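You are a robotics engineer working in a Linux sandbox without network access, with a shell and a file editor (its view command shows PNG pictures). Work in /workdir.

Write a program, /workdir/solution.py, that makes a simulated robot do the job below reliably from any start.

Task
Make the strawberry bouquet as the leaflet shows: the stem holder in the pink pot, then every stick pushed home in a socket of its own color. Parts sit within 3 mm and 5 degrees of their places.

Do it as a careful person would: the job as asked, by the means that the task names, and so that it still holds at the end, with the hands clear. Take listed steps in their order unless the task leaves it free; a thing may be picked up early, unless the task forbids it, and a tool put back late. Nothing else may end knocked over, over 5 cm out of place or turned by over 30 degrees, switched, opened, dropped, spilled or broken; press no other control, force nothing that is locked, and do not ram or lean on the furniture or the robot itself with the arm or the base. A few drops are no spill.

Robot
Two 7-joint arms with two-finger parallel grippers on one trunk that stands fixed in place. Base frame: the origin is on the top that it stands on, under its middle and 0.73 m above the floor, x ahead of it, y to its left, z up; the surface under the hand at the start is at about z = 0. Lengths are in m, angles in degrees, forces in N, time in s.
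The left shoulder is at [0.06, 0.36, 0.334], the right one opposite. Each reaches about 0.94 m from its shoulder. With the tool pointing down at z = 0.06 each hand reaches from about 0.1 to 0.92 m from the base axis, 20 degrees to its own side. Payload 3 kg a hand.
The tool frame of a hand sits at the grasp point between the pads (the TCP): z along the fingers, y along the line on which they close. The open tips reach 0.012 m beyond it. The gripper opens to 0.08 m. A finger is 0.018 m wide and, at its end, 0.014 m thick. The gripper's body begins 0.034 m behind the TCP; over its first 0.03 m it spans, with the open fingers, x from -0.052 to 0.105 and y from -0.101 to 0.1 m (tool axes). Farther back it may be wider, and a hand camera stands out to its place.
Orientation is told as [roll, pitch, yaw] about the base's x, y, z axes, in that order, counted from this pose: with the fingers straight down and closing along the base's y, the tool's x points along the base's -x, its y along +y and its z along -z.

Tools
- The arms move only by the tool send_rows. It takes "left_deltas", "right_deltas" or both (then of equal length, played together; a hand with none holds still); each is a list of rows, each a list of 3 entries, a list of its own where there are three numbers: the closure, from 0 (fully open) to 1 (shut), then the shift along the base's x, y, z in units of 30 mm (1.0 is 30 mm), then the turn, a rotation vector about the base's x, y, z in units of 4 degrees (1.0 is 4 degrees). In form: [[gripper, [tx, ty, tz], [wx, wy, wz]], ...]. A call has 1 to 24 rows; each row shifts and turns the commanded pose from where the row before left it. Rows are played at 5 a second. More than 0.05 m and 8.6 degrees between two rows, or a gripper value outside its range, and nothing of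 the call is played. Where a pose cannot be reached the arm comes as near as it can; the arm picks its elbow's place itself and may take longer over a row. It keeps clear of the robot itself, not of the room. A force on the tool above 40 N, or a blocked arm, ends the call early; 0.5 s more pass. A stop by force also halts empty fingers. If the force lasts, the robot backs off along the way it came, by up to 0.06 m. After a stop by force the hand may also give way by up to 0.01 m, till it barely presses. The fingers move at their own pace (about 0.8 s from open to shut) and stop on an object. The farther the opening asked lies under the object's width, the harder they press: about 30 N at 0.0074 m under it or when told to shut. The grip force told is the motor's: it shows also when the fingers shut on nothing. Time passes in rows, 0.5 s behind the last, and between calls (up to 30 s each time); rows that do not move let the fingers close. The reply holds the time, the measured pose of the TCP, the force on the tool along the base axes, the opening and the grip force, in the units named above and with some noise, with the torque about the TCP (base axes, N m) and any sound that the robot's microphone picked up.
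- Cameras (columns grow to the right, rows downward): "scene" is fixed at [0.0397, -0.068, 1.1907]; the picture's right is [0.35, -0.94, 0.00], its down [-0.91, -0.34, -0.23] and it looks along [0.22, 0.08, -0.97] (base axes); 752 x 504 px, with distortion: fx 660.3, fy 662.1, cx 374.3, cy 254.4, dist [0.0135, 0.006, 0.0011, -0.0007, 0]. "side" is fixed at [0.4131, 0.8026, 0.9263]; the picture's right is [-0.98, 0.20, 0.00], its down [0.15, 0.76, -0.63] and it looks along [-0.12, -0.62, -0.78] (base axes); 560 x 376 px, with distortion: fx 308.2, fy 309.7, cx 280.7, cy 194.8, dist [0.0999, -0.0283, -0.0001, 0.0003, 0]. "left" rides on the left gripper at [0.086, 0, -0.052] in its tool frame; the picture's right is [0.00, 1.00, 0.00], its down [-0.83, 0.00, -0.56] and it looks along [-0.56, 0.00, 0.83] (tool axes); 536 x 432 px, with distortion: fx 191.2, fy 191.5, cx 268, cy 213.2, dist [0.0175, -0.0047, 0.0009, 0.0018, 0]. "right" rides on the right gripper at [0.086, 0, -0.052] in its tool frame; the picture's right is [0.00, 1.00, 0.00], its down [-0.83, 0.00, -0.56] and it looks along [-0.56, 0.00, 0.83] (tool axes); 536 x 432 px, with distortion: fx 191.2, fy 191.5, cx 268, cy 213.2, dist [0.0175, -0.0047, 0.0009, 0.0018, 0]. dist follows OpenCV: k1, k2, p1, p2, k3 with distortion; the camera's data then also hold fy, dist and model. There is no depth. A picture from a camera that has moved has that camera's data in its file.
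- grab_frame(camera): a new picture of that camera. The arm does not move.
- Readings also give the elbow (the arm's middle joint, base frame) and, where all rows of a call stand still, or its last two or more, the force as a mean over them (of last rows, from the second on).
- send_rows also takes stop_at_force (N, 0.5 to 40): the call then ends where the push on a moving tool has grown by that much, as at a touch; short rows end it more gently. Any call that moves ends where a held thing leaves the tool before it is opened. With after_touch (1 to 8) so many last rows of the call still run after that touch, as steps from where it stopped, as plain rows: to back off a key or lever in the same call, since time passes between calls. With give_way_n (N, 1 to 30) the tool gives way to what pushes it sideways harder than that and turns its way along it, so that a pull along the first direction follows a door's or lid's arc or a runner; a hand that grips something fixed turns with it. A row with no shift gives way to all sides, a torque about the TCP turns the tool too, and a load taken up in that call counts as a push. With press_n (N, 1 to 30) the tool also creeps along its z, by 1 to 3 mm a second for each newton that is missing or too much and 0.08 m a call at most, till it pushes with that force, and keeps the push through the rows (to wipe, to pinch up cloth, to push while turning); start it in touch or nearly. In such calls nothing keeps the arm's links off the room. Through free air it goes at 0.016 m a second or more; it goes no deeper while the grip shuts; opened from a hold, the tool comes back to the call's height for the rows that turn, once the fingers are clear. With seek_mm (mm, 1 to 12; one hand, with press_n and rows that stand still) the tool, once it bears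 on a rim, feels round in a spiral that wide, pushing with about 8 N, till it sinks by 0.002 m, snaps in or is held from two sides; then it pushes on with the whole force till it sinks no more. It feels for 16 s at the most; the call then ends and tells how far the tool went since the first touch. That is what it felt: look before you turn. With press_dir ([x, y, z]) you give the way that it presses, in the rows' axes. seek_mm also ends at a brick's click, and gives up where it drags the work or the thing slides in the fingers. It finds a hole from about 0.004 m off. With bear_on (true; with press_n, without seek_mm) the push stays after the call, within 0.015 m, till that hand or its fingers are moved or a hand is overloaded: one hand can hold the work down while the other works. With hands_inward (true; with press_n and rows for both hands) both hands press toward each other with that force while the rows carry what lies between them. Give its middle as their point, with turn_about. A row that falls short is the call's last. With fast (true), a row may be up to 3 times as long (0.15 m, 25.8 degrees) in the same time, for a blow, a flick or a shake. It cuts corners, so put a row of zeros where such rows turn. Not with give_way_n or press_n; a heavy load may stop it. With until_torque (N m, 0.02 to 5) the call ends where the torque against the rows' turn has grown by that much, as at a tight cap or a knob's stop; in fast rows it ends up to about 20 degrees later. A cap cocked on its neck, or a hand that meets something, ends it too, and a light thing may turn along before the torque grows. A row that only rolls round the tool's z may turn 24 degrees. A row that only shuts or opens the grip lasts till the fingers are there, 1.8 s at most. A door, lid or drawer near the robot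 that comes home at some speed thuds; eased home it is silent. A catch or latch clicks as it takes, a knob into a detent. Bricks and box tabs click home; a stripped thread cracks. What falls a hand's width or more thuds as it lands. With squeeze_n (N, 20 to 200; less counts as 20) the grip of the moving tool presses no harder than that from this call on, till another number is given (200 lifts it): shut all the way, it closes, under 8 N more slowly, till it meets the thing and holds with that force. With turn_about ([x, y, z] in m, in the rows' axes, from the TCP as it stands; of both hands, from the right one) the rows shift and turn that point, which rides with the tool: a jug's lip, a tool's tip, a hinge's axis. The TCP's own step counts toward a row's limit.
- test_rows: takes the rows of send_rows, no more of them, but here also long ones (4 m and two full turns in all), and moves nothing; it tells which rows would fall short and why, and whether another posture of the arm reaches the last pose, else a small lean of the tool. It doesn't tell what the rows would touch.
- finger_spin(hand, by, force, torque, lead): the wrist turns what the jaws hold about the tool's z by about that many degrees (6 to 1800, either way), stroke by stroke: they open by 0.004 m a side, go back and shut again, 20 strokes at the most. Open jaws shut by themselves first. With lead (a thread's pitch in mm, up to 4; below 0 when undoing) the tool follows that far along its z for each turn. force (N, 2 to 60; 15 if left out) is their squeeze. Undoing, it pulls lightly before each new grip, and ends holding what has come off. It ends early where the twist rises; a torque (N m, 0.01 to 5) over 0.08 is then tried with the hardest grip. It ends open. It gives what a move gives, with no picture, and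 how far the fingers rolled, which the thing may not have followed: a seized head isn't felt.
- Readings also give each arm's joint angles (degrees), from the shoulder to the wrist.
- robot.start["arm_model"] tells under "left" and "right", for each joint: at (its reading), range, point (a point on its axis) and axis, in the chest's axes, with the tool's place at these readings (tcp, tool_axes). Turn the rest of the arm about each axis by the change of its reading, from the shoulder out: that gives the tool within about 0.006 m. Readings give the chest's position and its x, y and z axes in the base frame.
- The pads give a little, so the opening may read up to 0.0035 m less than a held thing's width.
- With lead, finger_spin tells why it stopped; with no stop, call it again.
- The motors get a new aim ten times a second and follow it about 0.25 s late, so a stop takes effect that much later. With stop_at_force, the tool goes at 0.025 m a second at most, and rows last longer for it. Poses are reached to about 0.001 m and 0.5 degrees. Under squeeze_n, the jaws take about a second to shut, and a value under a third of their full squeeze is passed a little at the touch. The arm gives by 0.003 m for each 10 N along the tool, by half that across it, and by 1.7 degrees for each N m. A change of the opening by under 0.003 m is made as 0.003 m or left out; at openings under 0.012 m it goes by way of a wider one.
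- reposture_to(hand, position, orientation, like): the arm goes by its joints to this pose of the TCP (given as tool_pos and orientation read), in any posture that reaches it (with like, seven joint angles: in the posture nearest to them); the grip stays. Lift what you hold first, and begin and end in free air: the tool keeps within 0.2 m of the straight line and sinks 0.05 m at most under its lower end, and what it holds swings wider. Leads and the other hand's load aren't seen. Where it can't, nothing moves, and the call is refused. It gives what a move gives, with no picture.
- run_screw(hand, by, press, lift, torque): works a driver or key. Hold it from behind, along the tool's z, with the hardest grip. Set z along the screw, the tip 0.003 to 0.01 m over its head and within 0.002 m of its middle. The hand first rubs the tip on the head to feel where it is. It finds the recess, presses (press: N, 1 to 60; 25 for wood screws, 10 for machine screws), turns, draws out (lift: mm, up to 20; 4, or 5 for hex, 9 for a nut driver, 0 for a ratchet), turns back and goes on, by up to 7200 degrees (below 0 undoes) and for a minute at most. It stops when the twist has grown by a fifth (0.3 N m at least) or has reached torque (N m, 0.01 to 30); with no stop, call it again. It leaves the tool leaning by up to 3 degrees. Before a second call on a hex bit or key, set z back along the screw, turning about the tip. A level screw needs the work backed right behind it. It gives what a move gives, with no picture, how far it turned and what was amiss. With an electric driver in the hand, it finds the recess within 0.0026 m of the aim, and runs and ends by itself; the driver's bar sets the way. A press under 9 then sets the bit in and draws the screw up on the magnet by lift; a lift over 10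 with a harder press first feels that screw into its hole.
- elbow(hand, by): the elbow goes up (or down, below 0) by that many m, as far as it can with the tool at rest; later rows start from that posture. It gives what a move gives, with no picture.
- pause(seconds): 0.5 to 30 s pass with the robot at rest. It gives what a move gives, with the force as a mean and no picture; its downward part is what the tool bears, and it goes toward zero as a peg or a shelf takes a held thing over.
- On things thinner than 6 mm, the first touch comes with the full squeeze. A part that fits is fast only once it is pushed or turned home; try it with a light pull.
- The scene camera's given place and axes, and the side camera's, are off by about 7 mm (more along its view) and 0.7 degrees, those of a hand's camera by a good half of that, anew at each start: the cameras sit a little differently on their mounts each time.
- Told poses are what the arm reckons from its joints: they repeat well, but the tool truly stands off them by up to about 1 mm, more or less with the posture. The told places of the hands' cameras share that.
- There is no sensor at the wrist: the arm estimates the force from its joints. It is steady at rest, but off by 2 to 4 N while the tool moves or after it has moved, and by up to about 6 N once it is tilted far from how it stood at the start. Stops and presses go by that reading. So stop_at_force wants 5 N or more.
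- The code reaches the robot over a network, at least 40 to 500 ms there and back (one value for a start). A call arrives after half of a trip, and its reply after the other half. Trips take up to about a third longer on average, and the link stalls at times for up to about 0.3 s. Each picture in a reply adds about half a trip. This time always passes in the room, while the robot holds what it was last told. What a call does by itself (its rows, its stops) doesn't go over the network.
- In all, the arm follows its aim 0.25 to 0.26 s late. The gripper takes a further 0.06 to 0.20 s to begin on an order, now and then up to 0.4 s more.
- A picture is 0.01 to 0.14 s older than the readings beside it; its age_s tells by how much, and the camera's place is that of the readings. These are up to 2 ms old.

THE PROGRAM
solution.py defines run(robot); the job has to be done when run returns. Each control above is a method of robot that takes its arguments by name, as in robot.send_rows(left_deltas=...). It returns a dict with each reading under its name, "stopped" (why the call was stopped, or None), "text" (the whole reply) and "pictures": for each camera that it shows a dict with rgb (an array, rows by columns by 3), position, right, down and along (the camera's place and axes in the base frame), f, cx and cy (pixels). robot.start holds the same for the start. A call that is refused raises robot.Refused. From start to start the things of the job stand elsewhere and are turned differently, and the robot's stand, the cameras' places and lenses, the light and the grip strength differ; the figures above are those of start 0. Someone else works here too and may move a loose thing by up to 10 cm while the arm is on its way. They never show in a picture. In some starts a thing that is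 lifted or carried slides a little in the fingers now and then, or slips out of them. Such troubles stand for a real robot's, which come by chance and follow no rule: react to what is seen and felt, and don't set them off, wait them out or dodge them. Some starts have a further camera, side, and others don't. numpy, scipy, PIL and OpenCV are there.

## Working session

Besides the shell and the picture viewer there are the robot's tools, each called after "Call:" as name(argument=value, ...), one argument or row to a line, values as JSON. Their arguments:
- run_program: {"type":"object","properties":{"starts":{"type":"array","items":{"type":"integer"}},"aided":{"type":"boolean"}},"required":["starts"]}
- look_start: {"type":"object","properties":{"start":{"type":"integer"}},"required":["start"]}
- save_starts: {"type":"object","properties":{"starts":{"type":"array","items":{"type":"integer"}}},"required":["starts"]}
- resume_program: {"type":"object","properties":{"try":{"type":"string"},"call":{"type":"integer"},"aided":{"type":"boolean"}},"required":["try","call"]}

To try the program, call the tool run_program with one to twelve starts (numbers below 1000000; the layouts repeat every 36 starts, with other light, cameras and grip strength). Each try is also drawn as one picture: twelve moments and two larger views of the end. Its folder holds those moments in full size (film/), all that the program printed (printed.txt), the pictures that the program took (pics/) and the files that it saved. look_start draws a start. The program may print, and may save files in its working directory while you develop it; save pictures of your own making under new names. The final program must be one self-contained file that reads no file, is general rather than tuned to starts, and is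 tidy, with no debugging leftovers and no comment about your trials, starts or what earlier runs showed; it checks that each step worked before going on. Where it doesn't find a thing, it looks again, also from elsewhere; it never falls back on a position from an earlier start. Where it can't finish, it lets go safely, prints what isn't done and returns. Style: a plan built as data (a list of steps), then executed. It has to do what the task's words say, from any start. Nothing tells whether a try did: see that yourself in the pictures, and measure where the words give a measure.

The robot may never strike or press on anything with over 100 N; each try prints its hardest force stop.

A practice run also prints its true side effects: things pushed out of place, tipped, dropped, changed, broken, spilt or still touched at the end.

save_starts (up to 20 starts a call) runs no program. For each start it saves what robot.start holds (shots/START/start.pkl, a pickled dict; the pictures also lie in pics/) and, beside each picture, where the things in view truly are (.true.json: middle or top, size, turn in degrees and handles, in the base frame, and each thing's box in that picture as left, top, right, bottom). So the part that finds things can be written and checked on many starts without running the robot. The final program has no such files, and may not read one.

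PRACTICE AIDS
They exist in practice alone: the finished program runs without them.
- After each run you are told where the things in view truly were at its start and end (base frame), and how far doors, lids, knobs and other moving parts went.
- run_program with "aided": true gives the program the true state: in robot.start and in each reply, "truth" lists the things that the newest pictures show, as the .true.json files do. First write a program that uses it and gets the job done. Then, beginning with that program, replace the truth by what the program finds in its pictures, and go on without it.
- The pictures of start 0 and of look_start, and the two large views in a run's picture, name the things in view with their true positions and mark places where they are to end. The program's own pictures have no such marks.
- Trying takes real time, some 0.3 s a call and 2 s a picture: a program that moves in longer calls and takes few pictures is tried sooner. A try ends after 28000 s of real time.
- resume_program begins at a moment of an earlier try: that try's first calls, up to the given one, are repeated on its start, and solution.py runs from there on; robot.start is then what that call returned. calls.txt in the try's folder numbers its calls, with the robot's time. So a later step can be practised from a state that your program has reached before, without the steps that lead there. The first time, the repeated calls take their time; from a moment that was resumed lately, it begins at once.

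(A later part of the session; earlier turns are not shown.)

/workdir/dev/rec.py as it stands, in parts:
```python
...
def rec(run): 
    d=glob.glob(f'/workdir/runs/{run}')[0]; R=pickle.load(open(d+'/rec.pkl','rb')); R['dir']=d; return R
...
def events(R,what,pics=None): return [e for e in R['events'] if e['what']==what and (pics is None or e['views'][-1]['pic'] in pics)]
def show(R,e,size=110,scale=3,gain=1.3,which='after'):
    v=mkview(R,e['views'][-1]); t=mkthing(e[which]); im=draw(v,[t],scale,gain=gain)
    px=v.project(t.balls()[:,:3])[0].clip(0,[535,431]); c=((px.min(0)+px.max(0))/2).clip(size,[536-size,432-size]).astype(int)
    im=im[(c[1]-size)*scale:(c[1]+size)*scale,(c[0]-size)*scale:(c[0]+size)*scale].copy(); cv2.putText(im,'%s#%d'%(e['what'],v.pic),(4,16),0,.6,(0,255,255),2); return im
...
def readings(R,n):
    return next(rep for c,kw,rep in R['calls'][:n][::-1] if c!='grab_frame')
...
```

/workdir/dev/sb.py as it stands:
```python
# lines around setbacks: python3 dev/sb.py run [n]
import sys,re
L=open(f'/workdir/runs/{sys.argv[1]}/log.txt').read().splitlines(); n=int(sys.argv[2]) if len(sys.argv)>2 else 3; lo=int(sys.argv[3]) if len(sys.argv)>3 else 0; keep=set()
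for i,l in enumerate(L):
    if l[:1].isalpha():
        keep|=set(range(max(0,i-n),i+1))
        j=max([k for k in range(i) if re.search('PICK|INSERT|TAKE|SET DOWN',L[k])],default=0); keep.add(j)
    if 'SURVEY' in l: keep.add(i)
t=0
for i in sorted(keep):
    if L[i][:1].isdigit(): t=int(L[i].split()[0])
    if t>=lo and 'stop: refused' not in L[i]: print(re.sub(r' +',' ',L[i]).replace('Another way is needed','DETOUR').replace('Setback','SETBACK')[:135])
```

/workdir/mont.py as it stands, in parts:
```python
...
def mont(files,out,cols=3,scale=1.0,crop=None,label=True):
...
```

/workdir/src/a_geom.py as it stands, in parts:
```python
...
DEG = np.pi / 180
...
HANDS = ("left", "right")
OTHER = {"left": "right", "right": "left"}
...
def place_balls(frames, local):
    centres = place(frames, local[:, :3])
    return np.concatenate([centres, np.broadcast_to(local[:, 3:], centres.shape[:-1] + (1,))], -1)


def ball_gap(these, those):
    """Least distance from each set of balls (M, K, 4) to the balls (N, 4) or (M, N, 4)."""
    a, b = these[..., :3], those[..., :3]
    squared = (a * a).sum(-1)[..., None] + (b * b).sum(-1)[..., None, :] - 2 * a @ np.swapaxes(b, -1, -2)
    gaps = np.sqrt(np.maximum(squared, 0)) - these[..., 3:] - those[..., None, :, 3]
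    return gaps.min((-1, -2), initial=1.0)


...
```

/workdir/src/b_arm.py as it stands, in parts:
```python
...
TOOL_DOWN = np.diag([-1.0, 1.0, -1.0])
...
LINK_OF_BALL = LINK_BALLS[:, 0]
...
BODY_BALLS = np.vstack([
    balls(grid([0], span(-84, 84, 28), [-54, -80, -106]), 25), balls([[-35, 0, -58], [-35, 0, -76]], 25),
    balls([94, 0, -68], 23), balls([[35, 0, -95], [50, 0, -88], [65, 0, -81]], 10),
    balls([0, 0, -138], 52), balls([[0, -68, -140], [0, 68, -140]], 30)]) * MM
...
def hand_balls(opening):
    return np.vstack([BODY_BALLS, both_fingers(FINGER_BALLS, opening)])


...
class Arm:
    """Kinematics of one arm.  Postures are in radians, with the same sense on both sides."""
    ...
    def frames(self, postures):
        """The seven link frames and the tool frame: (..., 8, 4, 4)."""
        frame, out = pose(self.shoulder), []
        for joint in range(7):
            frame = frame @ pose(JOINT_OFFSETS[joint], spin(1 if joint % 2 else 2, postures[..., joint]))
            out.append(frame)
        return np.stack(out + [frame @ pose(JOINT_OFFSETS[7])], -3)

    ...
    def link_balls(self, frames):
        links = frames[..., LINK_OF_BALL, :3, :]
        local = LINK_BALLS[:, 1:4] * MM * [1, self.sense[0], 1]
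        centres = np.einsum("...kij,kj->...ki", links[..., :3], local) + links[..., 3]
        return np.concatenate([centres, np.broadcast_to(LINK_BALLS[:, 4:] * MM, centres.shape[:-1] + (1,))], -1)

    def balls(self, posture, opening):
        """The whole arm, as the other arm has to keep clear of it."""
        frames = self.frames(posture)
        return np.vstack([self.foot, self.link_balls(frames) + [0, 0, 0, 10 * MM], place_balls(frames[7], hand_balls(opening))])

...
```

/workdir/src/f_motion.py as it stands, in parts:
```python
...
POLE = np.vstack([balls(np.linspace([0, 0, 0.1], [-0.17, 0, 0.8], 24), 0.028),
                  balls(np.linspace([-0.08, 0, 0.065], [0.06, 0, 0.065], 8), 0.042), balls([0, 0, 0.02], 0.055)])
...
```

View /workdir/runs/016_start6/film.png

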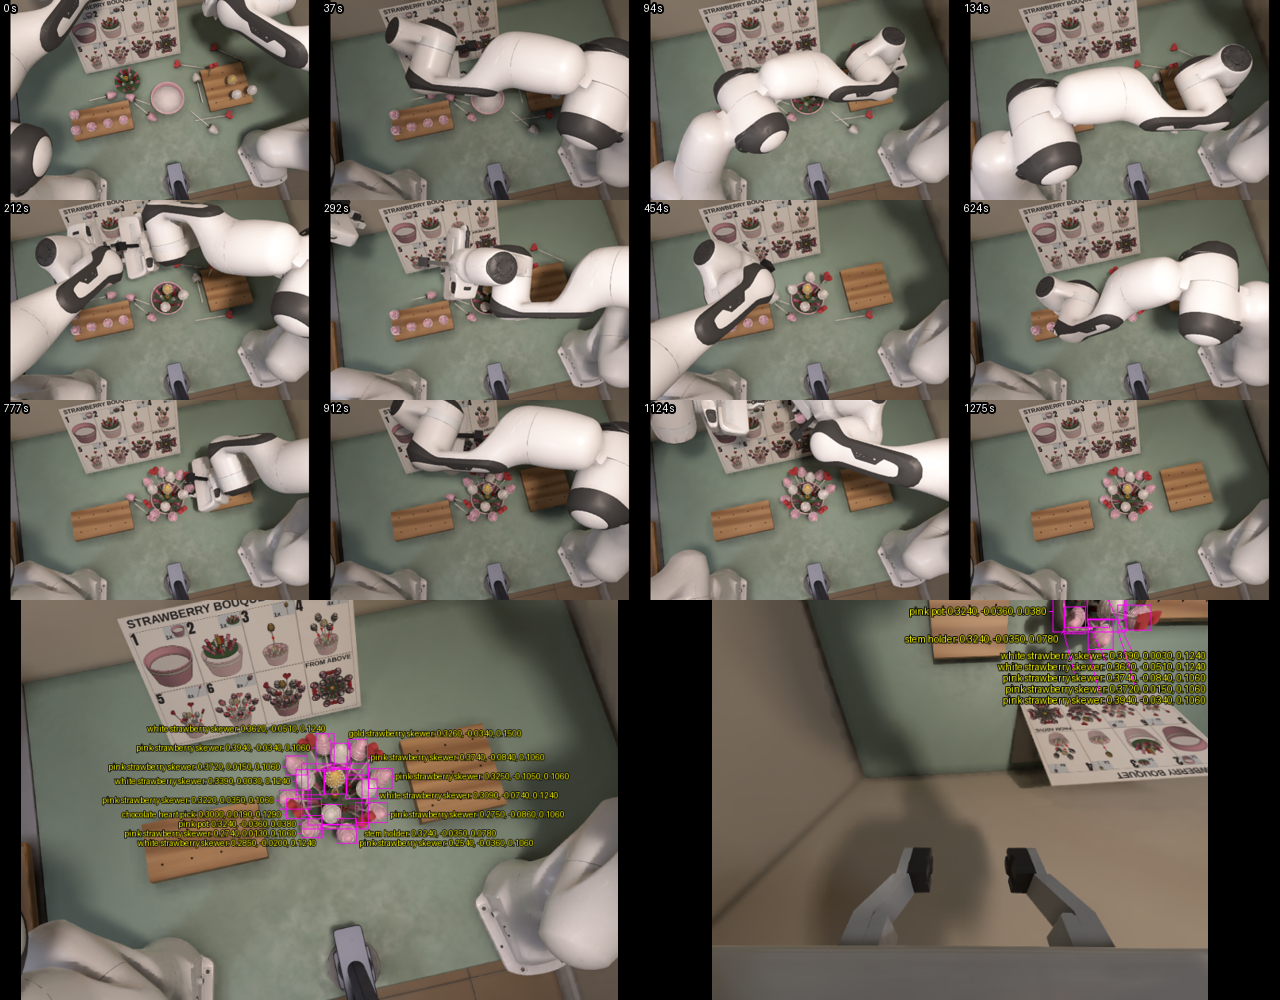

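```bash
cd /workdir; python3 dev/sb.py 016_start3 4; echo; awk '$1>=556 && $1<=615' runs/016_start0/log.txt | grep "touch\|off\|INSERT" | tr '\n' ';' | tr -s ' '; echo; for r in 016_start6 016_start0 016_start3; do grep "touch short" runs/$r/log.txt | awk '{printf "%s ",$4}'; echo; done
```

```text
48 SURVEY pics 1-14 sticks 17 loose 5 planted 0 seated False
133 shut 32.8 of 35.0
140 hold#24 was 0.29 ev 0.36 [.11,.85,.69] at [0.9,0.4,3.5] tip [0.7,0.6,117.5] err [0.1,-0.2,-0.2] tilt 0 dtip [0.2,-0.8,0.8] TIP
140 INSERT left 2 cost 0.1 call 80
144 hold#25 was 0.21 ev 0.44 [.28,.77,.66] dtip [2.9,6.7,-0.6] TIP
DETOUR: the stick has slid in the fingers.
426 PICK right red [.497,-.113,.007] set [95,99,86,6,8,0,8] cost 9.6 exit 1 call 241
437 see#63 red ev 0.72 [.65,.88,.72] d [-0.3,0.9,-0.1] 1deg true ?
439 see#64 red ev 0.66 [.58,.81,.64] d [0.6,0.8,0.3] 0deg true ?
442 shut 2.5 of 4.0
457 see#65 red ev 0.53 [.54,.5,.87] d [8.6,3.1,-4.0] 4deg true ?
DETOUR: the stick has turned in the fingers.
485 INSERT left 6 cost 0.1 call 271
501 hold#71 was 0.58 ev 0.66 [.68,.62,.85] dtip [2.7,0.1,2.4] 
501 see#71 holder ev 0.34 [] d [0.5,-0.8,0.5] 0deg err [1.3,-0.5,0.3]
501 off [-0.5,0.3,5.1] ang 0.1
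503 touch short 36.7
DETOUR: the stick does not find its socket.
617 hold#87 was 0.34 ev 0.58 [.56,.62,.73] at [-1.1,-0.2,4.1] tip [-14.3,-0.2,88.8] err [-0.5,0.0,0.2] tilt -0 dtip [1.1,-1.3,1.4] 
618 hold#88 was 0.33 ev 0.53 [.48,.64,.73] at [-0.9,-0.2,4.0] tip [-13.6,-0.3,88.7] err [-0.1,-0.3,0.1] tilt -0 dtip [1.8,-1.4,1.4] TIP
618 INSERT right 10 cost 0.3 call 354
624 hold#89 was 0.36 ev 0.66 [.65,.69,.84] dtip [-2.3,-6.2,-0.1] 
DETOUR: the stick has slid in the fingers.
627 hold#90 was 0.08 ev 0.72 [.7,.75,.83] at [0.2,0.1,7.6] tip [-10.3,-6.5,92.3] err [0.2,-1.3,1.6] tilt -1 dtip [3.3,-6.2,3.6] TIP
627 INSERT right 16 cost 1.2 call 360
635 hold#91 was 0.08 ev 0.71 [.7,.73,.78] dtip [-2.5,4.5,3.7] 
DETOUR: the stick has slid in the fingers.
639 hold#92 was 0.11 ev 0.65 [.59,.77,.79] at [2.1,-0.3,11.9] tip [-7.9,-2.1,97.0] err [-1.2,0.1,2.8] tilt 0 dtip [2.4,4.4,4.6] TIP
639 INSERT right 10 cost 0.6 call 368
645 hold#93 was 0.74 ev 0.79 [.82,.75,.85] dtip [0.2,0.4,0.0] 
645 see#93 holder NOT SEEN ev 0.20 [] d [0.0,0.0,0.0] 0deg err [1.1,-1.1,-0.5]
SETBACK: the holder is not where it was seen.
708 SURVEY pics 94-107 sticks 16 loose 2 planted 11 seated True
716 INSERT right 9 cost 0.6 call 423
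732 hold#112 was 0.41 ev 0.52 [.43,.7,.84] dtip [-6.4,0.6,0.3] 
732 see#112 holder ev 0.28 [] d [0.5,0.4,0.4] 0deg err [-0.6,-0.3,1.8]
732 off [0.9,-0.3,4.8] ang 0.1
735 touch short 13.3
DETOUR: the stick does not find its socket.
740 hold#113 was 0.49 ev 0.52 [.41,.73,.84] at [3.3,1.2,16.4] tip [-4.1,-7.9,101.3] err [-2.3,0.4,5.9] tilt -1 dtip [2.4,-0.2,1.6] TIP
740 INSERT right 14 cost 1.0 call 443
DETOUR: the right hand was held up: refused: it found no way there; nothing moved.
749 hold#114 was 0.32 ev 0.43 [.27,.74,.78] at [2.3,0.0,17.6] tip [-4.1,-8.0,102.7] err [-0.4,-4.2,2.3] tilt -0 dtip [0.1,-0.1,1.4] TIP
749 INSERT right 16 cost 1.0 call 447
755 hold#115 was 0.63 ev 0.73 [.78,.63,.84] dtip [-4.6,0.0,-0.5] 
755 see#115 holder NOT SEEN ev 0.19 [] d [0.0,0.0,0.0] 0deg err [-1.7,1.9,-0.5]
SETBACK: the holder is not where it was seen.
SETBACK: the right hand has lost its load.
839 SURVEY pics 126-139 sticks 17 loose 3 planted 11 seated True
982 TAKE left pink [.357,-.042,.358] set [0,40,120,0,4,0,8] cost 1.0 exit None call 604
988 shut 32.8 of 35.0
996 hold#160 was 0.46 ev 0.58 [.48,.77,.85] at [-2.1,0.4,4.6] tip [51.9,0.8,71.1] err [-1.1,-0.8,0.5] tilt 0 dtip [-1.7,0.0,1.3] TIP
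996 INSERT left 14 cost -0.1 call 611
DETOUR: the left hand has no clear way.
996 INSERT left 15 cost 0.9 call 612
1018 hold#165 was 0.28 ev 0.30 [.36,.17,.62] dtip [0.1,2.6,-0.2] 
1018 see#165 holder ev 0.28 [] d [-0.2,-0.2,-1.4] 0deg err [1.3,3.5,0.1]
1018 off [-1.0,-0.1,6.2] ang 0.5
1020 touch short 35.2
DETOUR: the stick does not find its socket.
1025 INSERT left 16 cost 2.0 call 636
1037 see#170 holder ev 0.41 [] d [0.1,4.1,-0.8] 0deg err [-2.0,8.5,-0.5]
1037 off [3.5,-0.2,7.8] ang 0.2
1040 touch short 7.5
1044 stands#171 False ev 0.02 [.04,.48,.07] lean 3.5 true ?
SETBACK: the stick is not seen standing in its socket.
1094 SURVEY pics 172-185 sticks 17 loose 3 planted 14 seated True
1094 PICK left pink [.299,-.12,.018] set [70,110,105,0,2,0,9] cost 6.2 exit 1 call 698
1108 see#186 pink ev 0.61 [.55,.74,.61] d [0.9,-0.8,-0.7] 1deg err [-0.2,-0.6,-0.3] tilt -1
1112 shut 3.1 of 4.0
SETBACK: the left hand has lost its load.
1172 SURVEY pics 187-200 sticks 17 loose 3 planted 14 seated True
1225 INSERT left 16 cost 0.5 call 773
1234 hold#204 was 0.27 ev 0.37 [.42,.27,.64] dtip [-0.4,-4.3,0.4] 
1234 see#204 holder ev 0.25 [] d [-0.9,0.9,0.9] 0deg err [-1.7,0.1,0.4]
1237 hold#205 was 0.26 ev 0.33 [.37,.27,.65] dtip [0.9,-5.5,-1.4] 
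1237 see#205 holder NOT SEEN ev 0.17 [] d [0.0,0.0,0.0] 0deg err [-1.7,0.1,0.4]
SETBACK: the holder is not where it was seen.
SETBACK: the left hand was held up: refused: it found no way there; nothing moved.
1294 SURVEY pics 206-219 sticks 16 loose 2 planted 14 seated True
1302 INSERT left 16 cost 2.3 call 826
1310 hold#221 was 0.35 ev 0.39 [.46,.24,.66] dtip [-0.9,-1.9,0.4] 
1310 see#221 holder ev 0.32 [] d [0.8,0.4,0.8] 0deg err [0.6,-0.4,0.3]
1313 hold#222 was 0.35 ev 0.41 [.43,.39,.67] dtip [-1.2,-1.2,1.0] 
1313 see#222 holder NOT SEEN ev 0.16 [] d [0.0,0.0,0.0] 0deg err [0.6,-0.4,0.3]
SETBACK: the holder is not where it was seen.
1324 SET DOWN [.455,.289,.025] call 838
1329 touch short 2.8
1379 SURVEY pics 223-236 sticks 17 loose 3 planted 14 seated True
Not done: 3 of the sockets for a pink strawberry are empty.

556 INSERT left 8 cost 0.0 call 276;564 off [1.1,-0.3,4.5] ang 0.4;568 touch short 16.5;571 off [-0.7,1.4,4.2] ang 0.9;575 touch short 12.7;577 off [1.4,0.0,4.8] ang 0.9;580 touch short 32.0;585 INSERT left 8 cost 0.7 call 298;598 off [0.3,-0.6,4.0] ang 0.3;602 touch short 17.8;605 off [1.0,0.3,5.0] ang 0.6;608 touch short 18.1;611 off [1.1,-0.2,4.6] ang 0.7;614 touch short 32.3;
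7.0 5.9 6.3 6.5 6.7 4.9 6.4 6.8 4.4 6.2 4.9 5.7 6.8 6.5 6.9 7.5 8.4 8.2 
8.0 3.6 4.4 2.8 2.8 5.1 7.4 5.3 5.6 16.5 12.7 32.0 17.8 18.1 32.3 15.6 14.2 30.9 17.3 17.1 32.0 8.5 8.2 2.6 5.3 7.3 7.6 8.7 8.0 7.0 
7.2 2.5 5.3 5.9 5.8 5.9 4.8 7.0 6.5 38.3 11.7 36.7 9.7 1.2 4.8 13.5 13.2 13.3 9.0 33.4 8.3 32.5 7.3 34.8 34.9 35.2 38.2 37.2 7.5 2.8 
```

```bash
cd /workdir; cat > dev/calls.py <<'E'
exec(open('/workdir/dev/rec.py').read())
R=rec(sys.argv[1]); a,b=map(int,sys.argv[2:4])
for i,(c,kw,r) in list(enumerate(R['calls']))[a:b]:
    if c=='grab_frame': print(i,'pic'); continue
    h=kw.get('hand') or ('left' if 'left_deltas' in kw else 'right')
    T=Rotation.from_euler('xyz',r[h+'_orientation'],degrees=True).as_matrix()@TOOL_DOWN
    print(i,c[:4],h[0],len(kw.get(h+'_deltas',[])),'%.0f'%r['time_s'],np.array(r[h+'_tool_pos']),'Ftool',(np.array(r[h+'_force'])@T).round(1),'op %.1f'%(r[h+'_opening']*1e3),'q',np.round(r[h+'_joint angles']).astype(int),(r['stopped'] or '')[21:120])
E
python3 dev/calls.py 016_start0 280 296; python3 - <<'E'
exec(open('/workdir/dev/rec.py').read())
ims=[]
for run,ps in (('016_start0',(69,70,139)),('016_start3',(93,115,205))):
    R=rec(run); ims+=[show(R,events(R,'find',[p])[0],85,gain=1.8) for p in ps]
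mont(ims,'/workdir/v/a.png',3)
E
```

```text
280 send l 8 564 [ 0.354 -0.014  0.225] Ftool [-0.  -0.9  0. ] op 11.6 q [ 26  11  23 119   4  76 -38] 
281 pic
282 send l 1 566 [ 0.354 -0.015  0.224] Ftool [ 0.3 -1.9 -0.6] op 11.6 q [ 26  12  23 119   4  76 -38] 
283 send l 8 568 [ 0.346 -0.015  0.204] Ftool [-1.8  1.  -0.3] op 11.6 q [ 27  12  24 121   4  73 -37] t hand): the force on the tool changed by as much as was asked; the commanded pose now lies on the 
284 send l 3 570 [ 0.355 -0.014  0.23 ] Ftool [ 1.4 -0.2  1.3] op 11.6 q [ 26  11  23 119   4  77 -38] 
285 send l 1 571 [ 0.354 -0.014  0.226] Ftool [1.  0.  0.6] op 11.6 q [ 26  11  24 119   4  76 -38] 
286 pic
287 send l 1 573 [ 0.354 -0.011  0.224] Ftool [ 0.7 -0.3 -2.7] op 11.6 q [ 26  11  23 120   4  76 -38] 
288 send l 8 575 [ 0.346 -0.012  0.201] Ftool [-0.8 -0.2 -0.2] op 11.6 q [ 27  12  24 122   4  72 -38] t hand): the force on the tool changed by as much as was asked; the commanded pose now lies on the 
289 send l 3 576 [ 0.356 -0.011  0.229] Ftool [-1.  -0.5 -0.9] op 11.6 q [ 26  11  23 119   4  77 -38] 
290 send l 1 578 [ 0.355 -0.013  0.226] Ftool [-0.3  0.1 -2.1] op 11.6 q [ 26  11  24 119   4  76 -39] 
291 pic
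292 send l 1 579 [ 0.355 -0.016  0.225] Ftool [0.6 1.1 0.1] op 11.6 q [ 26  12  24 119   4  76 -38] 
293 send l 8 581 [ 0.353 -0.016  0.22 ] Ftool [-0.3 -2.1 -1.6] op 11.6 q [ 26  12  24 120   4  75 -38] t hand): the force on the tool changed by as much as was asked; the commanded pose now lies on the 
294 send l 2 582 [ 0.356 -0.016  0.229] Ftool [-1.7  0.2 -1.7] op 11.6 q [ 26  11  24 119   4  77 -38] 
295 send l 4 584 [ 0.37  -0.011  0.259] Ftool [ 0.1 -0.9  0.6] op 11.6 q [ 25  10  23 115   4  82 -39] 
```

View /workdir/v/a.png

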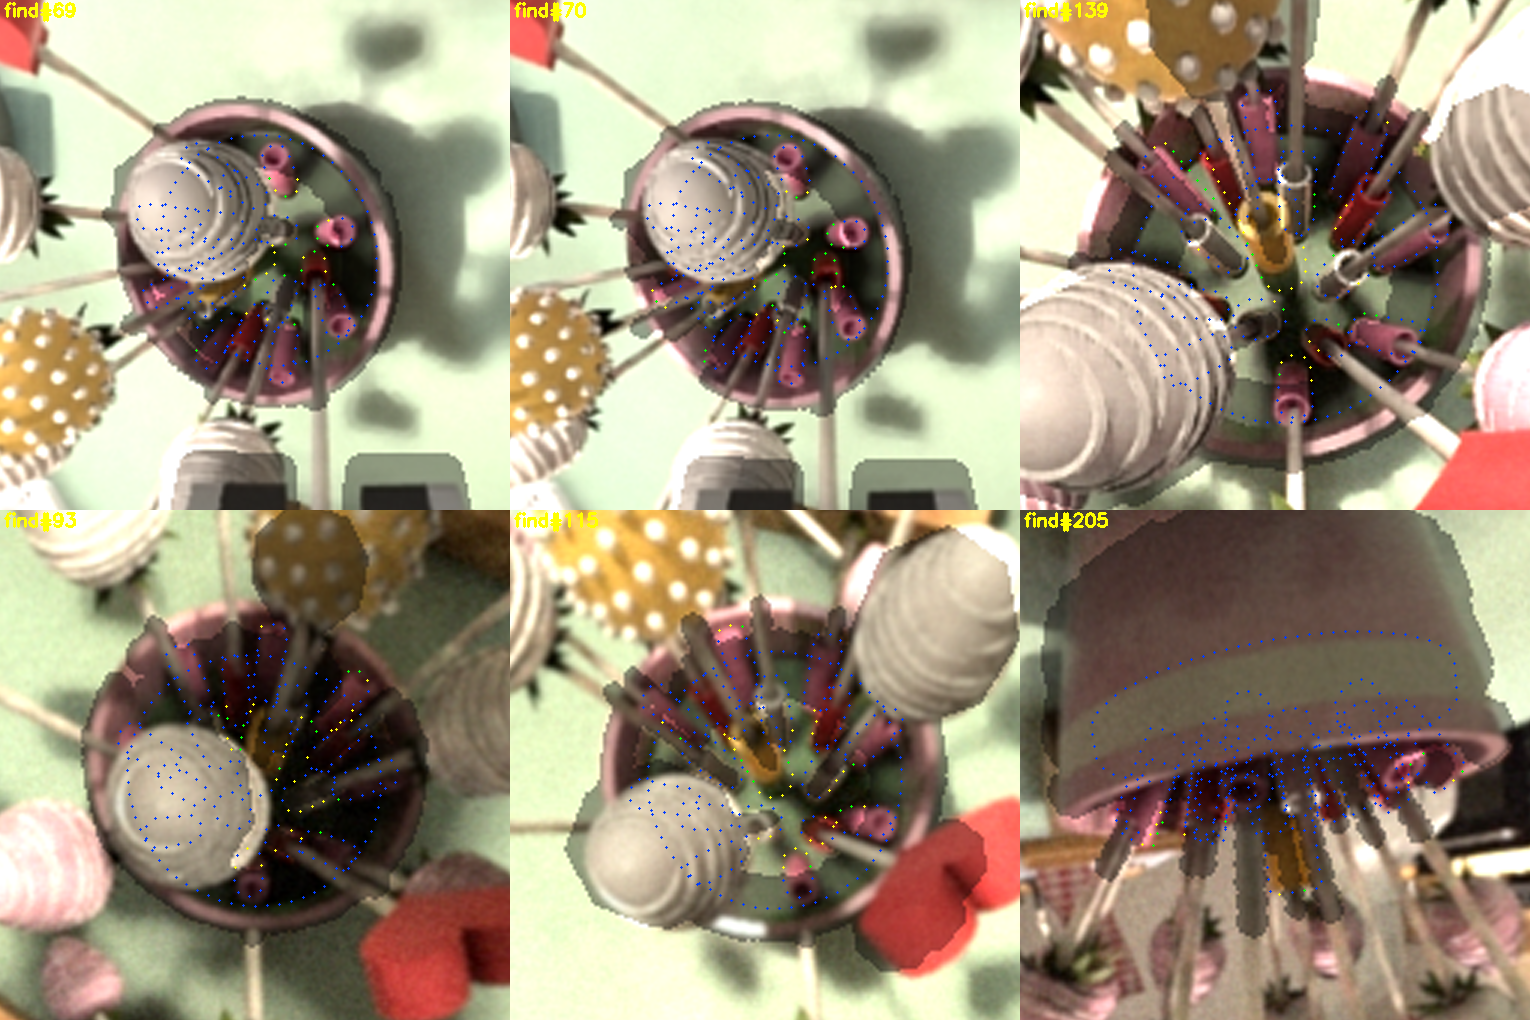

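```bash
cd /workdir; awk '$1>=520 && $1<=566' runs/016_start0/log.txt | tr -s ' ' | cut -c1-150; python3 - <<'E'
exec(open('/workdir/dev/rec.py').read())
R=rec('016_start0'); print(R['calls'][283][2]['stopped']); 
for i in (282,283,287,288): print(R['calls'][i][2]['left_moment'],R['calls'][i][2]['left_orientation'])
ims=[show(R,events(R,'hold',[p])[0],130,2,gain=1.5) for p in (67,69,91)]
mont(ims,'/workdir/v/a.png',3)
E
```

```text
523 see#65 red ev 0.78 [.73,.87,.63] d [0.2,-0.2,-0.5] 0deg true ?
526 shut 2.5 of 4.0
538 see#66 red ev 0.46 [.54,.3,.63] d [1.2,1.1,-0.1] 5deg true ?
538 TAKE left red [.459,.033,.355] set [0,-20,0,0,4,0,8] cost 1.0 exit None call 268
544 shut 11.7 of 11.4
556 hold#67 was 0.09 ev 0.32 [.36,.92,.29] at [-0.5,-0.5,8.7] tip [-41.8,-0.6,144.6] true ? dtip [14.2,-12.0,7.3] TIP
556 INSERT left 8 cost 0.0 call 276
561 hold#68 was 0.33 ev 0.30 [.35,.7,.32] dtip [0.5,0.7,0.2] 
561 see#68 holder ev 0.37 [] d [0.1,-0.8,-0.1] 0deg err [-0.2,0.7,-0.6]
564 hold#69 was 0.32 ev 0.37 [.35,.67,.4] dtip [0.5,0.9,0.3] 
564 see#69 holder ev 0.35 [] d [-0.7,0.3,0.2] 0deg err [-1.0,1.1,-0.4]
564 off [1.1,-0.3,4.5] ang 0.4
stopped in row 7 (left hand): the force on the tool changed by as much as was asked; the commanded pose now lies on the row's line, as far along as the tool got
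[-0.03, -0.46, 0.16] [-22.6, 15.4, -89.9]
[0.01, -0.14, 0.17] [-22.5, 15.3, -89.8]
[-0.09, -0.19, 0.22] [-22.5, 15.3, -89.8]
[-0.07, -0.14, 0.18] [-22.5, 15.1, -89.7]
```

View /workdir/v/a.png

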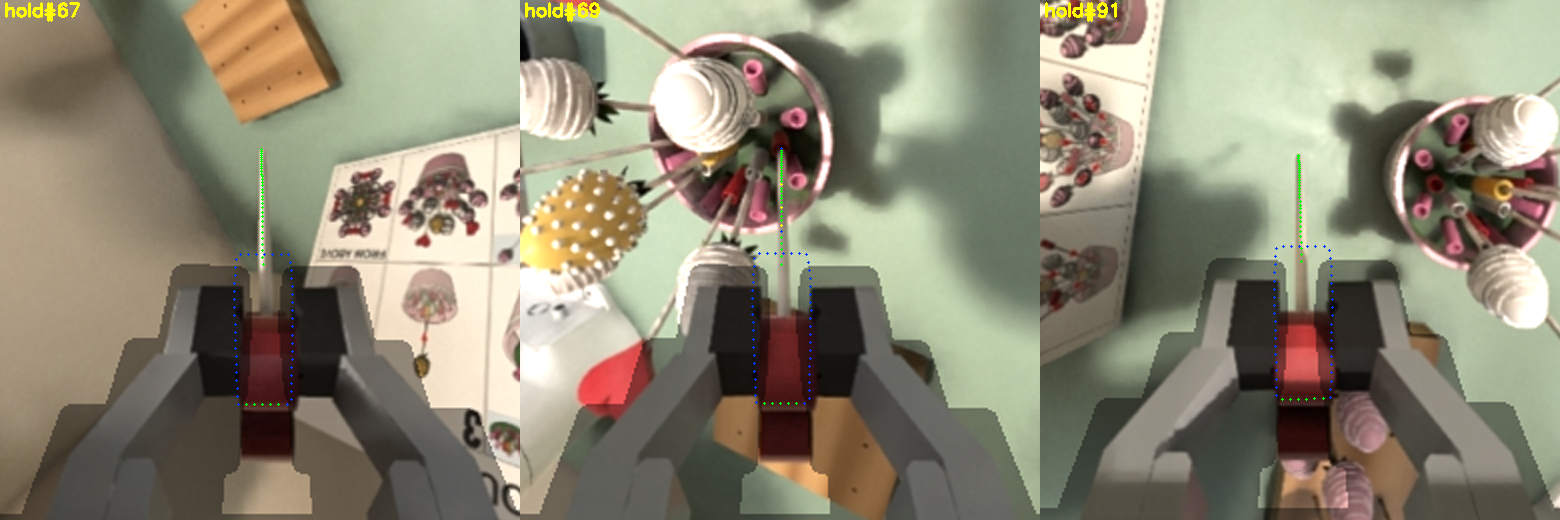

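```bash
cd /workdir; python3 - <<'E'
exec(open('/workdir/dev/rec.py').read())
R=rec('016_start0')
ims=[show(R,events(R,'find',[p])[0],125,2,gain=1.5) for p in (66,92,93)]
R=rec('016_start6')
ims+=[show(R,events(R,'find',[p])[0],125,2,gain=1.5) for p in (109,124,139)]
mont(ims,'/workdir/v/a.png',3)
E
```

```text
(no output)
```

View /workdir/v/a.png

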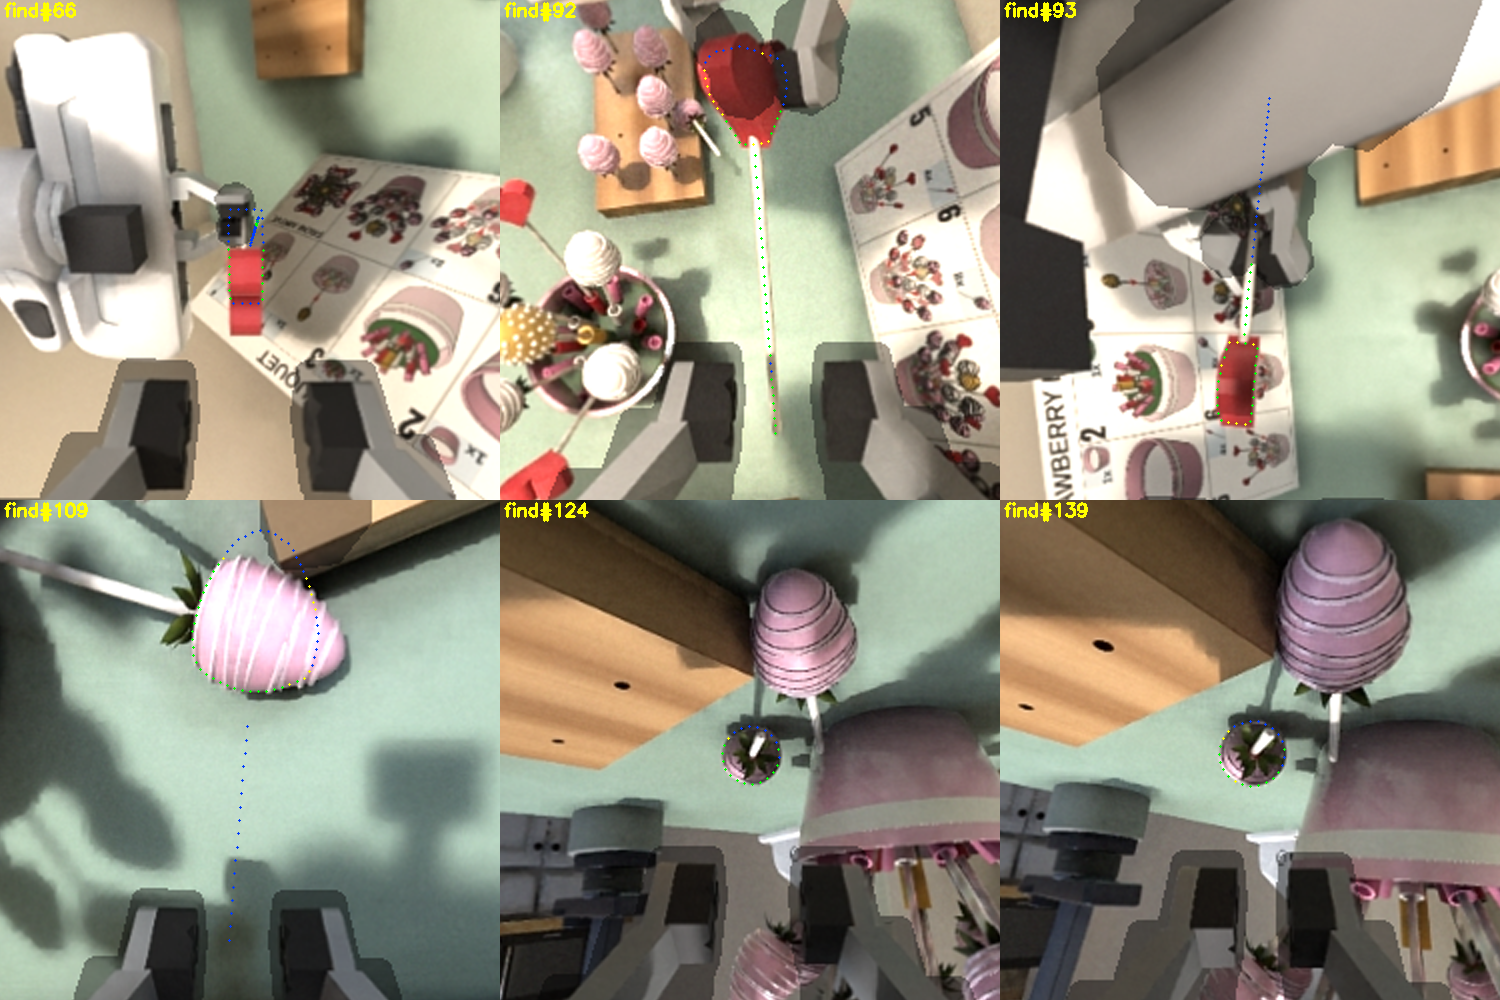

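```bash
cd /workdir; cat > dev/refused.py <<'E'
exec(open('/workdir/dev/rec.py').read())
for run in sys.argv[1:]:
  R=rec(run); A={h:Arm(h,R['start']) for h in HANDS}
  def gaps(h,r,q1):
    a,o=A[h],A[OTHER[h]]; q0=np.array(r[h+'_joint angles'])*DEG*a.sense; Q=np.linspace(q0,q1,21); fr=a.frames(Q); L=a.link_balls(fr); ob=o.balls(np.array(r[OTHER[h]+'_joint angles'])*DEG*o.sense,.05)
    hand=place_balls(fr[:,7],hand_balls(r[h+'_opening'])); mv=L[:,LINK_OF_BALL>=2]; trunk=np.concatenate([L[:,LINK_OF_BALL<=1],np.broadcast_to(a.foot,(len(L),3,4))],1)
    g=np.array([ball_gap(np.concatenate([mv,hand],1),ob),ball_gap(mv,POLE),ball_gap(hand,POLE),ball_gap(np.concatenate([L[:,-9:],hand],1),trunk),ball_gap(hand,L[:,9:17]),hand[...,2].min(1)])*1e3
    lim=np.minimum(q1-a.low,a.high-q1).min()/DEG
    return q0,g,lim
  for e in events(R,'stop'):
    if 'refused' in e['text']:
        h=e['args']['hand']; r=readings(R,e['calls']); q1=np.array(e['args']['like'])*DEG*A[h].sense; q0,g,lim=gaps(h,r,q1)
        print(run,h,'%.0f'%r['time_s'],'to',np.round(e['args']['position'],2),'q0',np.round(q0/DEG).astype(int),'q1',np.round(q1/DEG).astype(int),'lim %.0f'%lim,'\n    min',g.min(1).round(),'start',g[:,0].round(),'end',g[:,-1].round())
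  last=R['start']; M=[]
  for c,kw,r in R['calls']:
    if c=='reposture_to': q0,g,lim=gaps(kw['hand'],last,np.array(r[kw['hand']+'_joint angles'])*DEG*A[kw['hand']].sense); M.append([*g.min(1),lim])
    if c!='grab_frame': last=r
  print('accepted least:',np.sort(M,0)[:4].T.round().tolist())
E
python3 dev/refused.py 016_start6 016_start3 016_start0; sed -n 70,170p src/b_arm.py
```

```text
016_start6 right 1138 to [ 0.13 -0.03  0.22] q0 [  2 -16  46 141 -83   7 -25] q1 [  18  -22   43  155 -130  -29  -70] lim 4 
    min [165. 131.  43. 100. 166. 214.] start [259. 201. 271. 134. 214. 316.] end [208. 131.  44. 100. 166. 214.]
016_start6 right 1141 to [ 0.13 -0.04  0.22] q0 [ 63 -11  -9 140 -98  21 -15] q1 [  17  -22   44  155 -131  -29  -69] lim 4 
    min [158. 130.  42.  98. 166. 211.] start [252. 206. 264. 170. 226. 316.] end [209. 130.  44.  98. 166. 211.]
016_start6 right 1143 to [ 0.13 -0.04  0.21] q0 [ 52 -11   2 140 -97  19 -15] q1 [  16  -22   46  155 -132  -29  -66] lim 4 
    min [158. 129.  42.  95. 166. 206.] start [250. 205. 263. 169. 225. 318.] end [213. 129.  45.  95. 166. 206.]
016_start6 right 1202 to [ 0.08 -0.09  0.19] q0 [ 78 -29 -26 163 -78   6  -3] q1 [  90  -30  -24  170 -156   -8  -39] lim 4 
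    min [206. 132.  29.  29. 196. 189.] start [256. 191. 159.  58. 213. 278.] end [276. 157.  65.  41. 196. 189.]
accepted least: [[23.0, 25.0, 26.0, 30.0], [19.0, 27.0, 32.0, 37.0], [30.0, 50.0, 58.0, 62.0], [5.0, 5.0, 29.0, 33.0], [131.0, 133.0, 133.0, 140.0], [63.0, 80.0, 81.0, 82.0], [3.0, 4.0, 4.0, 4.0]]
016_start3 right 746 to [ 0.29 -0.18  0.27] q0 [  0 -38  31 152 -76   4   5] q1 [ -12  -67   44  170 -122  -29   -1] lim 4 
    min [356. 118. 234.  17. 166. 261.] start [356. 185. 306.  95. 210. 366.] end [380. 118. 234.  17. 166. 261.]
016_start3 left 1243 to [0.42 0.47 0.83] q0 [-28  21   8  48   3 124  87] q1 [-22  -5  44  44 -17 127  25] lim 38 
    min [262. 308. 603. 378. 115. 589.] start [262. 309. 603. 378. 115. 589.] end [542. 308. 632. 386. 115. 822.]
accepted least: [[10.0, 11.0, 15.0, 16.0], [10.0, 10.0, 16.0, 16.0], [43.0, 50.0, 50.0, 51.0], [35.0, 35.0, 70.0, 70.0], [105.0, 105.0, 106.0, 115.0], [65.0, 79.0, 80.0, 84.0], [3.0, 4.0, 7.0, 11.0]]
accepted least: [[8.0, 11.0, 15.0, 17.0], [15.0, 16.0, 20.0, 20.0], [31.0, 39.0, 39.0, 42.0], [87.0, 88.0, 102.0, 111.0], [89.0, 89.0, 124.0, 124.0], [80.0, 81.0, 82.0, 83.0], [8.0, 10.0, 11.0, 12.0]]

    def __init__(self, name, start):
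        model = start["arm_model"][name]
        self.name = name
        self.sense = np.array([-1, 1, -1, 1, -1, 1, -1]) if name == "left" else np.ones(7)
        self.shoulder = np.array(model["point"][0]) + start["chest position"]
        self.low, self.high = np.sort(np.array(model["range"]) * DEG * self.sense[:, None], 1).T
        self.foot = balls(self.shoulder * [1, 1, 0] + [[0, 0, 0.02], [0, 0, 0.09], [-0.07, 0, 0.04]],
                          [0.105, 0.08, 0.105])

    def frames(self, postures):
        """The seven link frames and the tool frame: (..., 8, 4, 4)."""
        frame, out = pose(self.shoulder), []
        for joint in range(7):
            frame = frame @ pose(JOINT_OFFSETS[joint], spin(1 if joint % 2 else 2, postures[..., joint]))
            out.append(frame)
        return np.stack(out + [frame @ pose(JOINT_OFFSETS[7])], -3)

    def tool(self, postures):
        return self.frames(postures)[..., 7, :, :]

    def link_balls(self, frames):
        links = frames[..., LINK_OF_BALL, :3, :]
        local = LINK_BALLS[:, 1:4] * MM * [1, self.sense[0], 1]
        centres = np.einsum("...kij,kj->...ki", links[..., :3], local) + links[..., 3]
        return np.concatenate([centres, np.broadcast_to(LINK_BALLS[:, 4:] * MM, centres.shape[:-1] + (1,))], -1)

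    def balls(self, posture, opening):
        """The whole arm, as the other arm has to keep clear of it."""
        frames = self.frames(posture)
        return np.vstack([self.foot, self.link_balls(frames) + [0, 0, 0, 10 * MM], place_balls(frames[7], hand_balls(opening))])

    def probes(self, postures):
        """A few points of the arm, to measure how far it moves."""
        frames = self.frames(postures)
        tips = place(frames[..., 7, :, :], np.array([[0, 0, 0.1], [0.1, 0, -0.06], [0, 0.1, -0.06], [0, -0.1, -0.06]]))
        return np.concatenate([frames[..., 3:5, :3, 3], tips], -2)

    def apart(self, postures, others):
        return norm(self.probes(postures) - self.probes(others)).max(-1)

    def slack(self, postures):
        """How far the postures stay from the joint limits."""
        return np.minimum(postures - self.low, self.high - postures).min(-1)

    def solve(self, tools, step=5 * DEG, slack=4 * DEG):
        """Postures for the tool poses, sampled over the last joint: (index of the pose, posture)."""
        tools = np.reshape(tools, (-1, 4, 4))
        last = np.arange(self.low[6] + slack, self.high[6] - slack, step)
        wrist = tools[:, None, :3, :3] @ spin(2, -last)
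        back = np.einsum("nkji,nj->nki", wrist, self.shoulder - tools[:, :3, 3]) + JOINT_OFFSETS[6:].sum(0)
        (ux, _, uz), (fx, _, fz) = JOINT_OFFSETS[3:5]
        upper, fore = np.hypot(ux, uz), np.hypot(fx, fz)
        bend = ((back ** 2).sum(-1) - upper ** 2 - fore ** 2) / (2 * upper * fore)
        q4 = np.arccos(np.clip(bend, -1, 1)) + np.arctan2(ux, uz) - np.arctan2(fx, fz)
        side, ahead = uz * np.sin(q4) - ux * np.cos(q4) - fx, -(ux * np.sin(q4) + uz * np.cos(q4) + fz)
        reach = np.hypot(back[..., 0], back[..., 2])
        index, k = np.nonzero((np.abs(bend) < 0.96) & (np.abs(ahead) < reach) & (q4 < self.high[3] - slack))
        back, wrist, q4, side, ahead, reach = (v[index, k] for v in (back, wrist, q4, side, ahead, reach))
        found = []
        for flip in (1, -1):
            q6 = flip * np.arccos(ahead / reach) - np.arctan2(back[:, 0], back[:, 2])
            q6 = (q6 + np.pi / 2) % (2 * np.pi) - np.pi / 2
            q5 = np.arctan2(-back[:, 1] * side, (np.cos(q6) * back[:, 0] + np.sin(q6) * back[:, 2]) * side)
            axes = wrist @ spin(1, -q6) @ spin(2, -q5) @ spin(1, -q4)
            for lean in (1, -1):
                found.append(np.stack([np.arctan2(lean * axes[:, 1, 2], lean * axes[:, 0, 2]),
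                                       lean * np.arccos(np.clip(axes[:, 2, 2], -1, 1)),
                                       np.arctan2(lean * axes[:, 2, 1], -lean * axes[:, 2, 0]),
                                       q4, q5, q6, last[k]], 1))
        postures, index = np.concatenate(found), np.tile(index, 4)
        keep = (self.slack(postures) > slack) & (np.abs(postures[:, [0, 2]]).max(1) < 115 * DEG)
        return index[keep], postures[keep]

    def follow(self, posture, *goals, step=0.012):
        """The postures that the controller takes on straight moves, or None where it would fall short."""
        aims, trail = [self.tool(posture)], [posture]
        for goal in goals:
            start = aims[-1]
            shift, turn = offset(start, goal)
            aims += [between(start, goal, share) for share in span(0, 1, step / max(norm(shift), 0.15 * norm(turn), 1e-6))[1:]]
        for aim in aims[1:]:
            q = trail[-1]
            for _ in range(2):
                frames = self.frames(q)
                axes = frames[np.arange(7), :3, [2, 1, 2, 1, 2, 1, 2]]
                jacobian = np.hstack([np.cross(axes, frames[7, :3, 3] - frames[:7, :3, 3]), axes]).T
                miss = np.concatenate(offset(frames[7], aim))
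                q = q + jacobian.T @ np.linalg.solve(jacobian @ jacobian.T + 1e-6 * np.eye(6), miss)
            if self.slack(q) < 1.5 * DEG or np.abs(q - trail[-1]).max() > 14 * DEG or q[3] < 38 * DEG:
                return None
            trail.append(q)
        return np.array(trail)

    def strain(self, postures):
        """A cost that favours an upright elbow and joints well inside their ranges."""
        room = np.minimum(postures - self.low, self.high - postures)
        near_limit = np.exp(-room / (np.array([15, 15, 15, 5, 15, 12, 15]) * DEG)).sum(-1)
        return (postures[..., [0, 2, 4]] ** 2 @ [0.15, 0.3, 0.15]) + 1.5 * near_limit
```

```bash
cd /workdir; sed -n 1,19p src/b_arm.py; python3 - <<'E'
exec(open('/workdir/dev/rec.py').read())
rows=[]
for d in sorted(glob.glob('runs/01[2-6]*')):
  try: R=rec(d[5:])
  except Exception: continue
  A={h:Arm(h,R['start']) for h in HANDS}
  def g(h,q):
    a=A[h]; fr=a.frames(q[None]); L=a.link_balls(fr); hand=place_balls(fr[:,7],BODY_BALLS)
    return [ball_gap(hand,L[:,[k]])[0]*1e3 for k in range(17,L.shape[1]-4)]
  for c,kw,r in R['calls']:
    if c=='reposture_to':
        h=kw['hand']; q=np.array(r[h+'_joint angles'])*DEG*A[h].sense
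        if q[5]<5*DEG: rows.append((q[5]/DEG,'ok ',h[0],np.round(q/DEG).astype(int),np.round(min(g(h,q)))))
  for e in events(R,'stop'):
    if 'refused' in e['text'] and e['call']=='reposture_to':
        h=e['args']['hand']; q=np.array(e['args']['like'])*DEG*A[h].sense; rows.append((q[5]/DEG,'REF',h[0],np.round(q/DEG).astype(int),np.round(min(g(h,q)))))
for r in sorted(rows,key=lambda r:r[0])[:34]: print(*r[1:])
print(np.round(A['right'].low/DEG),np.round(A['right'].high/DEG),np.round(A['left'].low/DEG),np.round(A['left'].high/DEG))
E
```

```text
# ---------------------------------------------------------------------------- the arms

TOOL_DOWN = np.diag([-1.0, 1.0, -1.0])
FULL_OPENING = 80 * MM
JOINT_OFFSETS = np.array([[0, 0, 0], [0, 0, 0], [0, 0, 0], [82.5, 0, 316], [-82.5, 0, 384],
                          [0, 0, 0], [-88, 0, 107], [0, 0, 100]]) * MM
# Balls (link, x, y, z, radius) that wrap the links of the right arm; the left is its mirror image.
LINK_BALLS = np.array([
    [0, 0, 0, -165, 62], [0, 0, -10, -110, 64], [0, 0, -35, -55, 64], [0, 0, -68, 0, 64],
    [1, 0, 20, 0, 64], [1, 0, 68, 0, 64], [1, 0, 35, 55, 64], [1, 0, 10, 110, 62], [1, 0, 0, 165, 60],
    [2, 0, 0, 220, 60], [2, 30, 15, 270, 62], [2, 82, 55, 316, 60],
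    [3, 0, -55, 0, 60], [3, 0, 0, 0, 58], [3, -45, -20, 45, 62], [3, -82, 0, 95, 60],
    [4, 0, 0, -235, 58], [4, 0, 25, -185, 52], [4, 0, 60, -140, 42], [4, 0, 82, -95, 40],
    [4, 0, 88, -50, 44], [4, 0, 78, 0, 52], [4, 0, 30, 0, 56],
    [5, 0, -5, 0, 54], [5, -45, 0, -15, 54], [5, -88, 0, -35, 50], [5, -88, 0, 0, 50], [5, -88, 0, 35, 48]])
LINK_OF_BALL = LINK_BALLS[:, 0]
# Boxes of the gripper in the tool frame, mirrored in y: body, collar, block, camera, stalk, wrist.
BODY_BOXES = np.array([
    [-21, 21, -103, 103, -125, -34], [-30, 30, -40, 40, -115, -70], [-53, -20, -19, 19, -87, -45],
REF r [ -12  -67   44  170 -122  -29   -1] 6.0
REF r [  18  -22   43  155 -130  -29  -70] -14.0
REF r [  17  -22   44  155 -131  -29  -69] -14.0
REF r [  16  -22   46  155 -132  -29  -66] -14.0
ok  r [ 38 -18  11 159 -10 -12  -1] 6.0
REF r [  90  -30  -24  170 -156   -8  -39] -2.0
ok  r [  91  -30  -25  170 -156   -7  -40] -3.0
ok  r [  70  -24  -30  170 -156   -4  -38] -1.0
ok  l [-45 -18  -6 159 -15  -2  50] -9.0
ok  r [  0 -38  31 152 -76   4   5] 6.0
ok  l [ 84  12 -41 144  12   4 163] 6.0
ok  r [-10  10  29 159  -4   4 -25] 6.0
REF l [-22  -5  44  44 -17 127  25] 6.0
[-164.  -99. -164.    6. -164.  -33. -209.] [164.  99. 164. 174. 164. 179. 119.] [-164.  -99. -164.    6. -164.  -33. -119.] [164.  99. 164. 174. 164. 179. 209.]
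```

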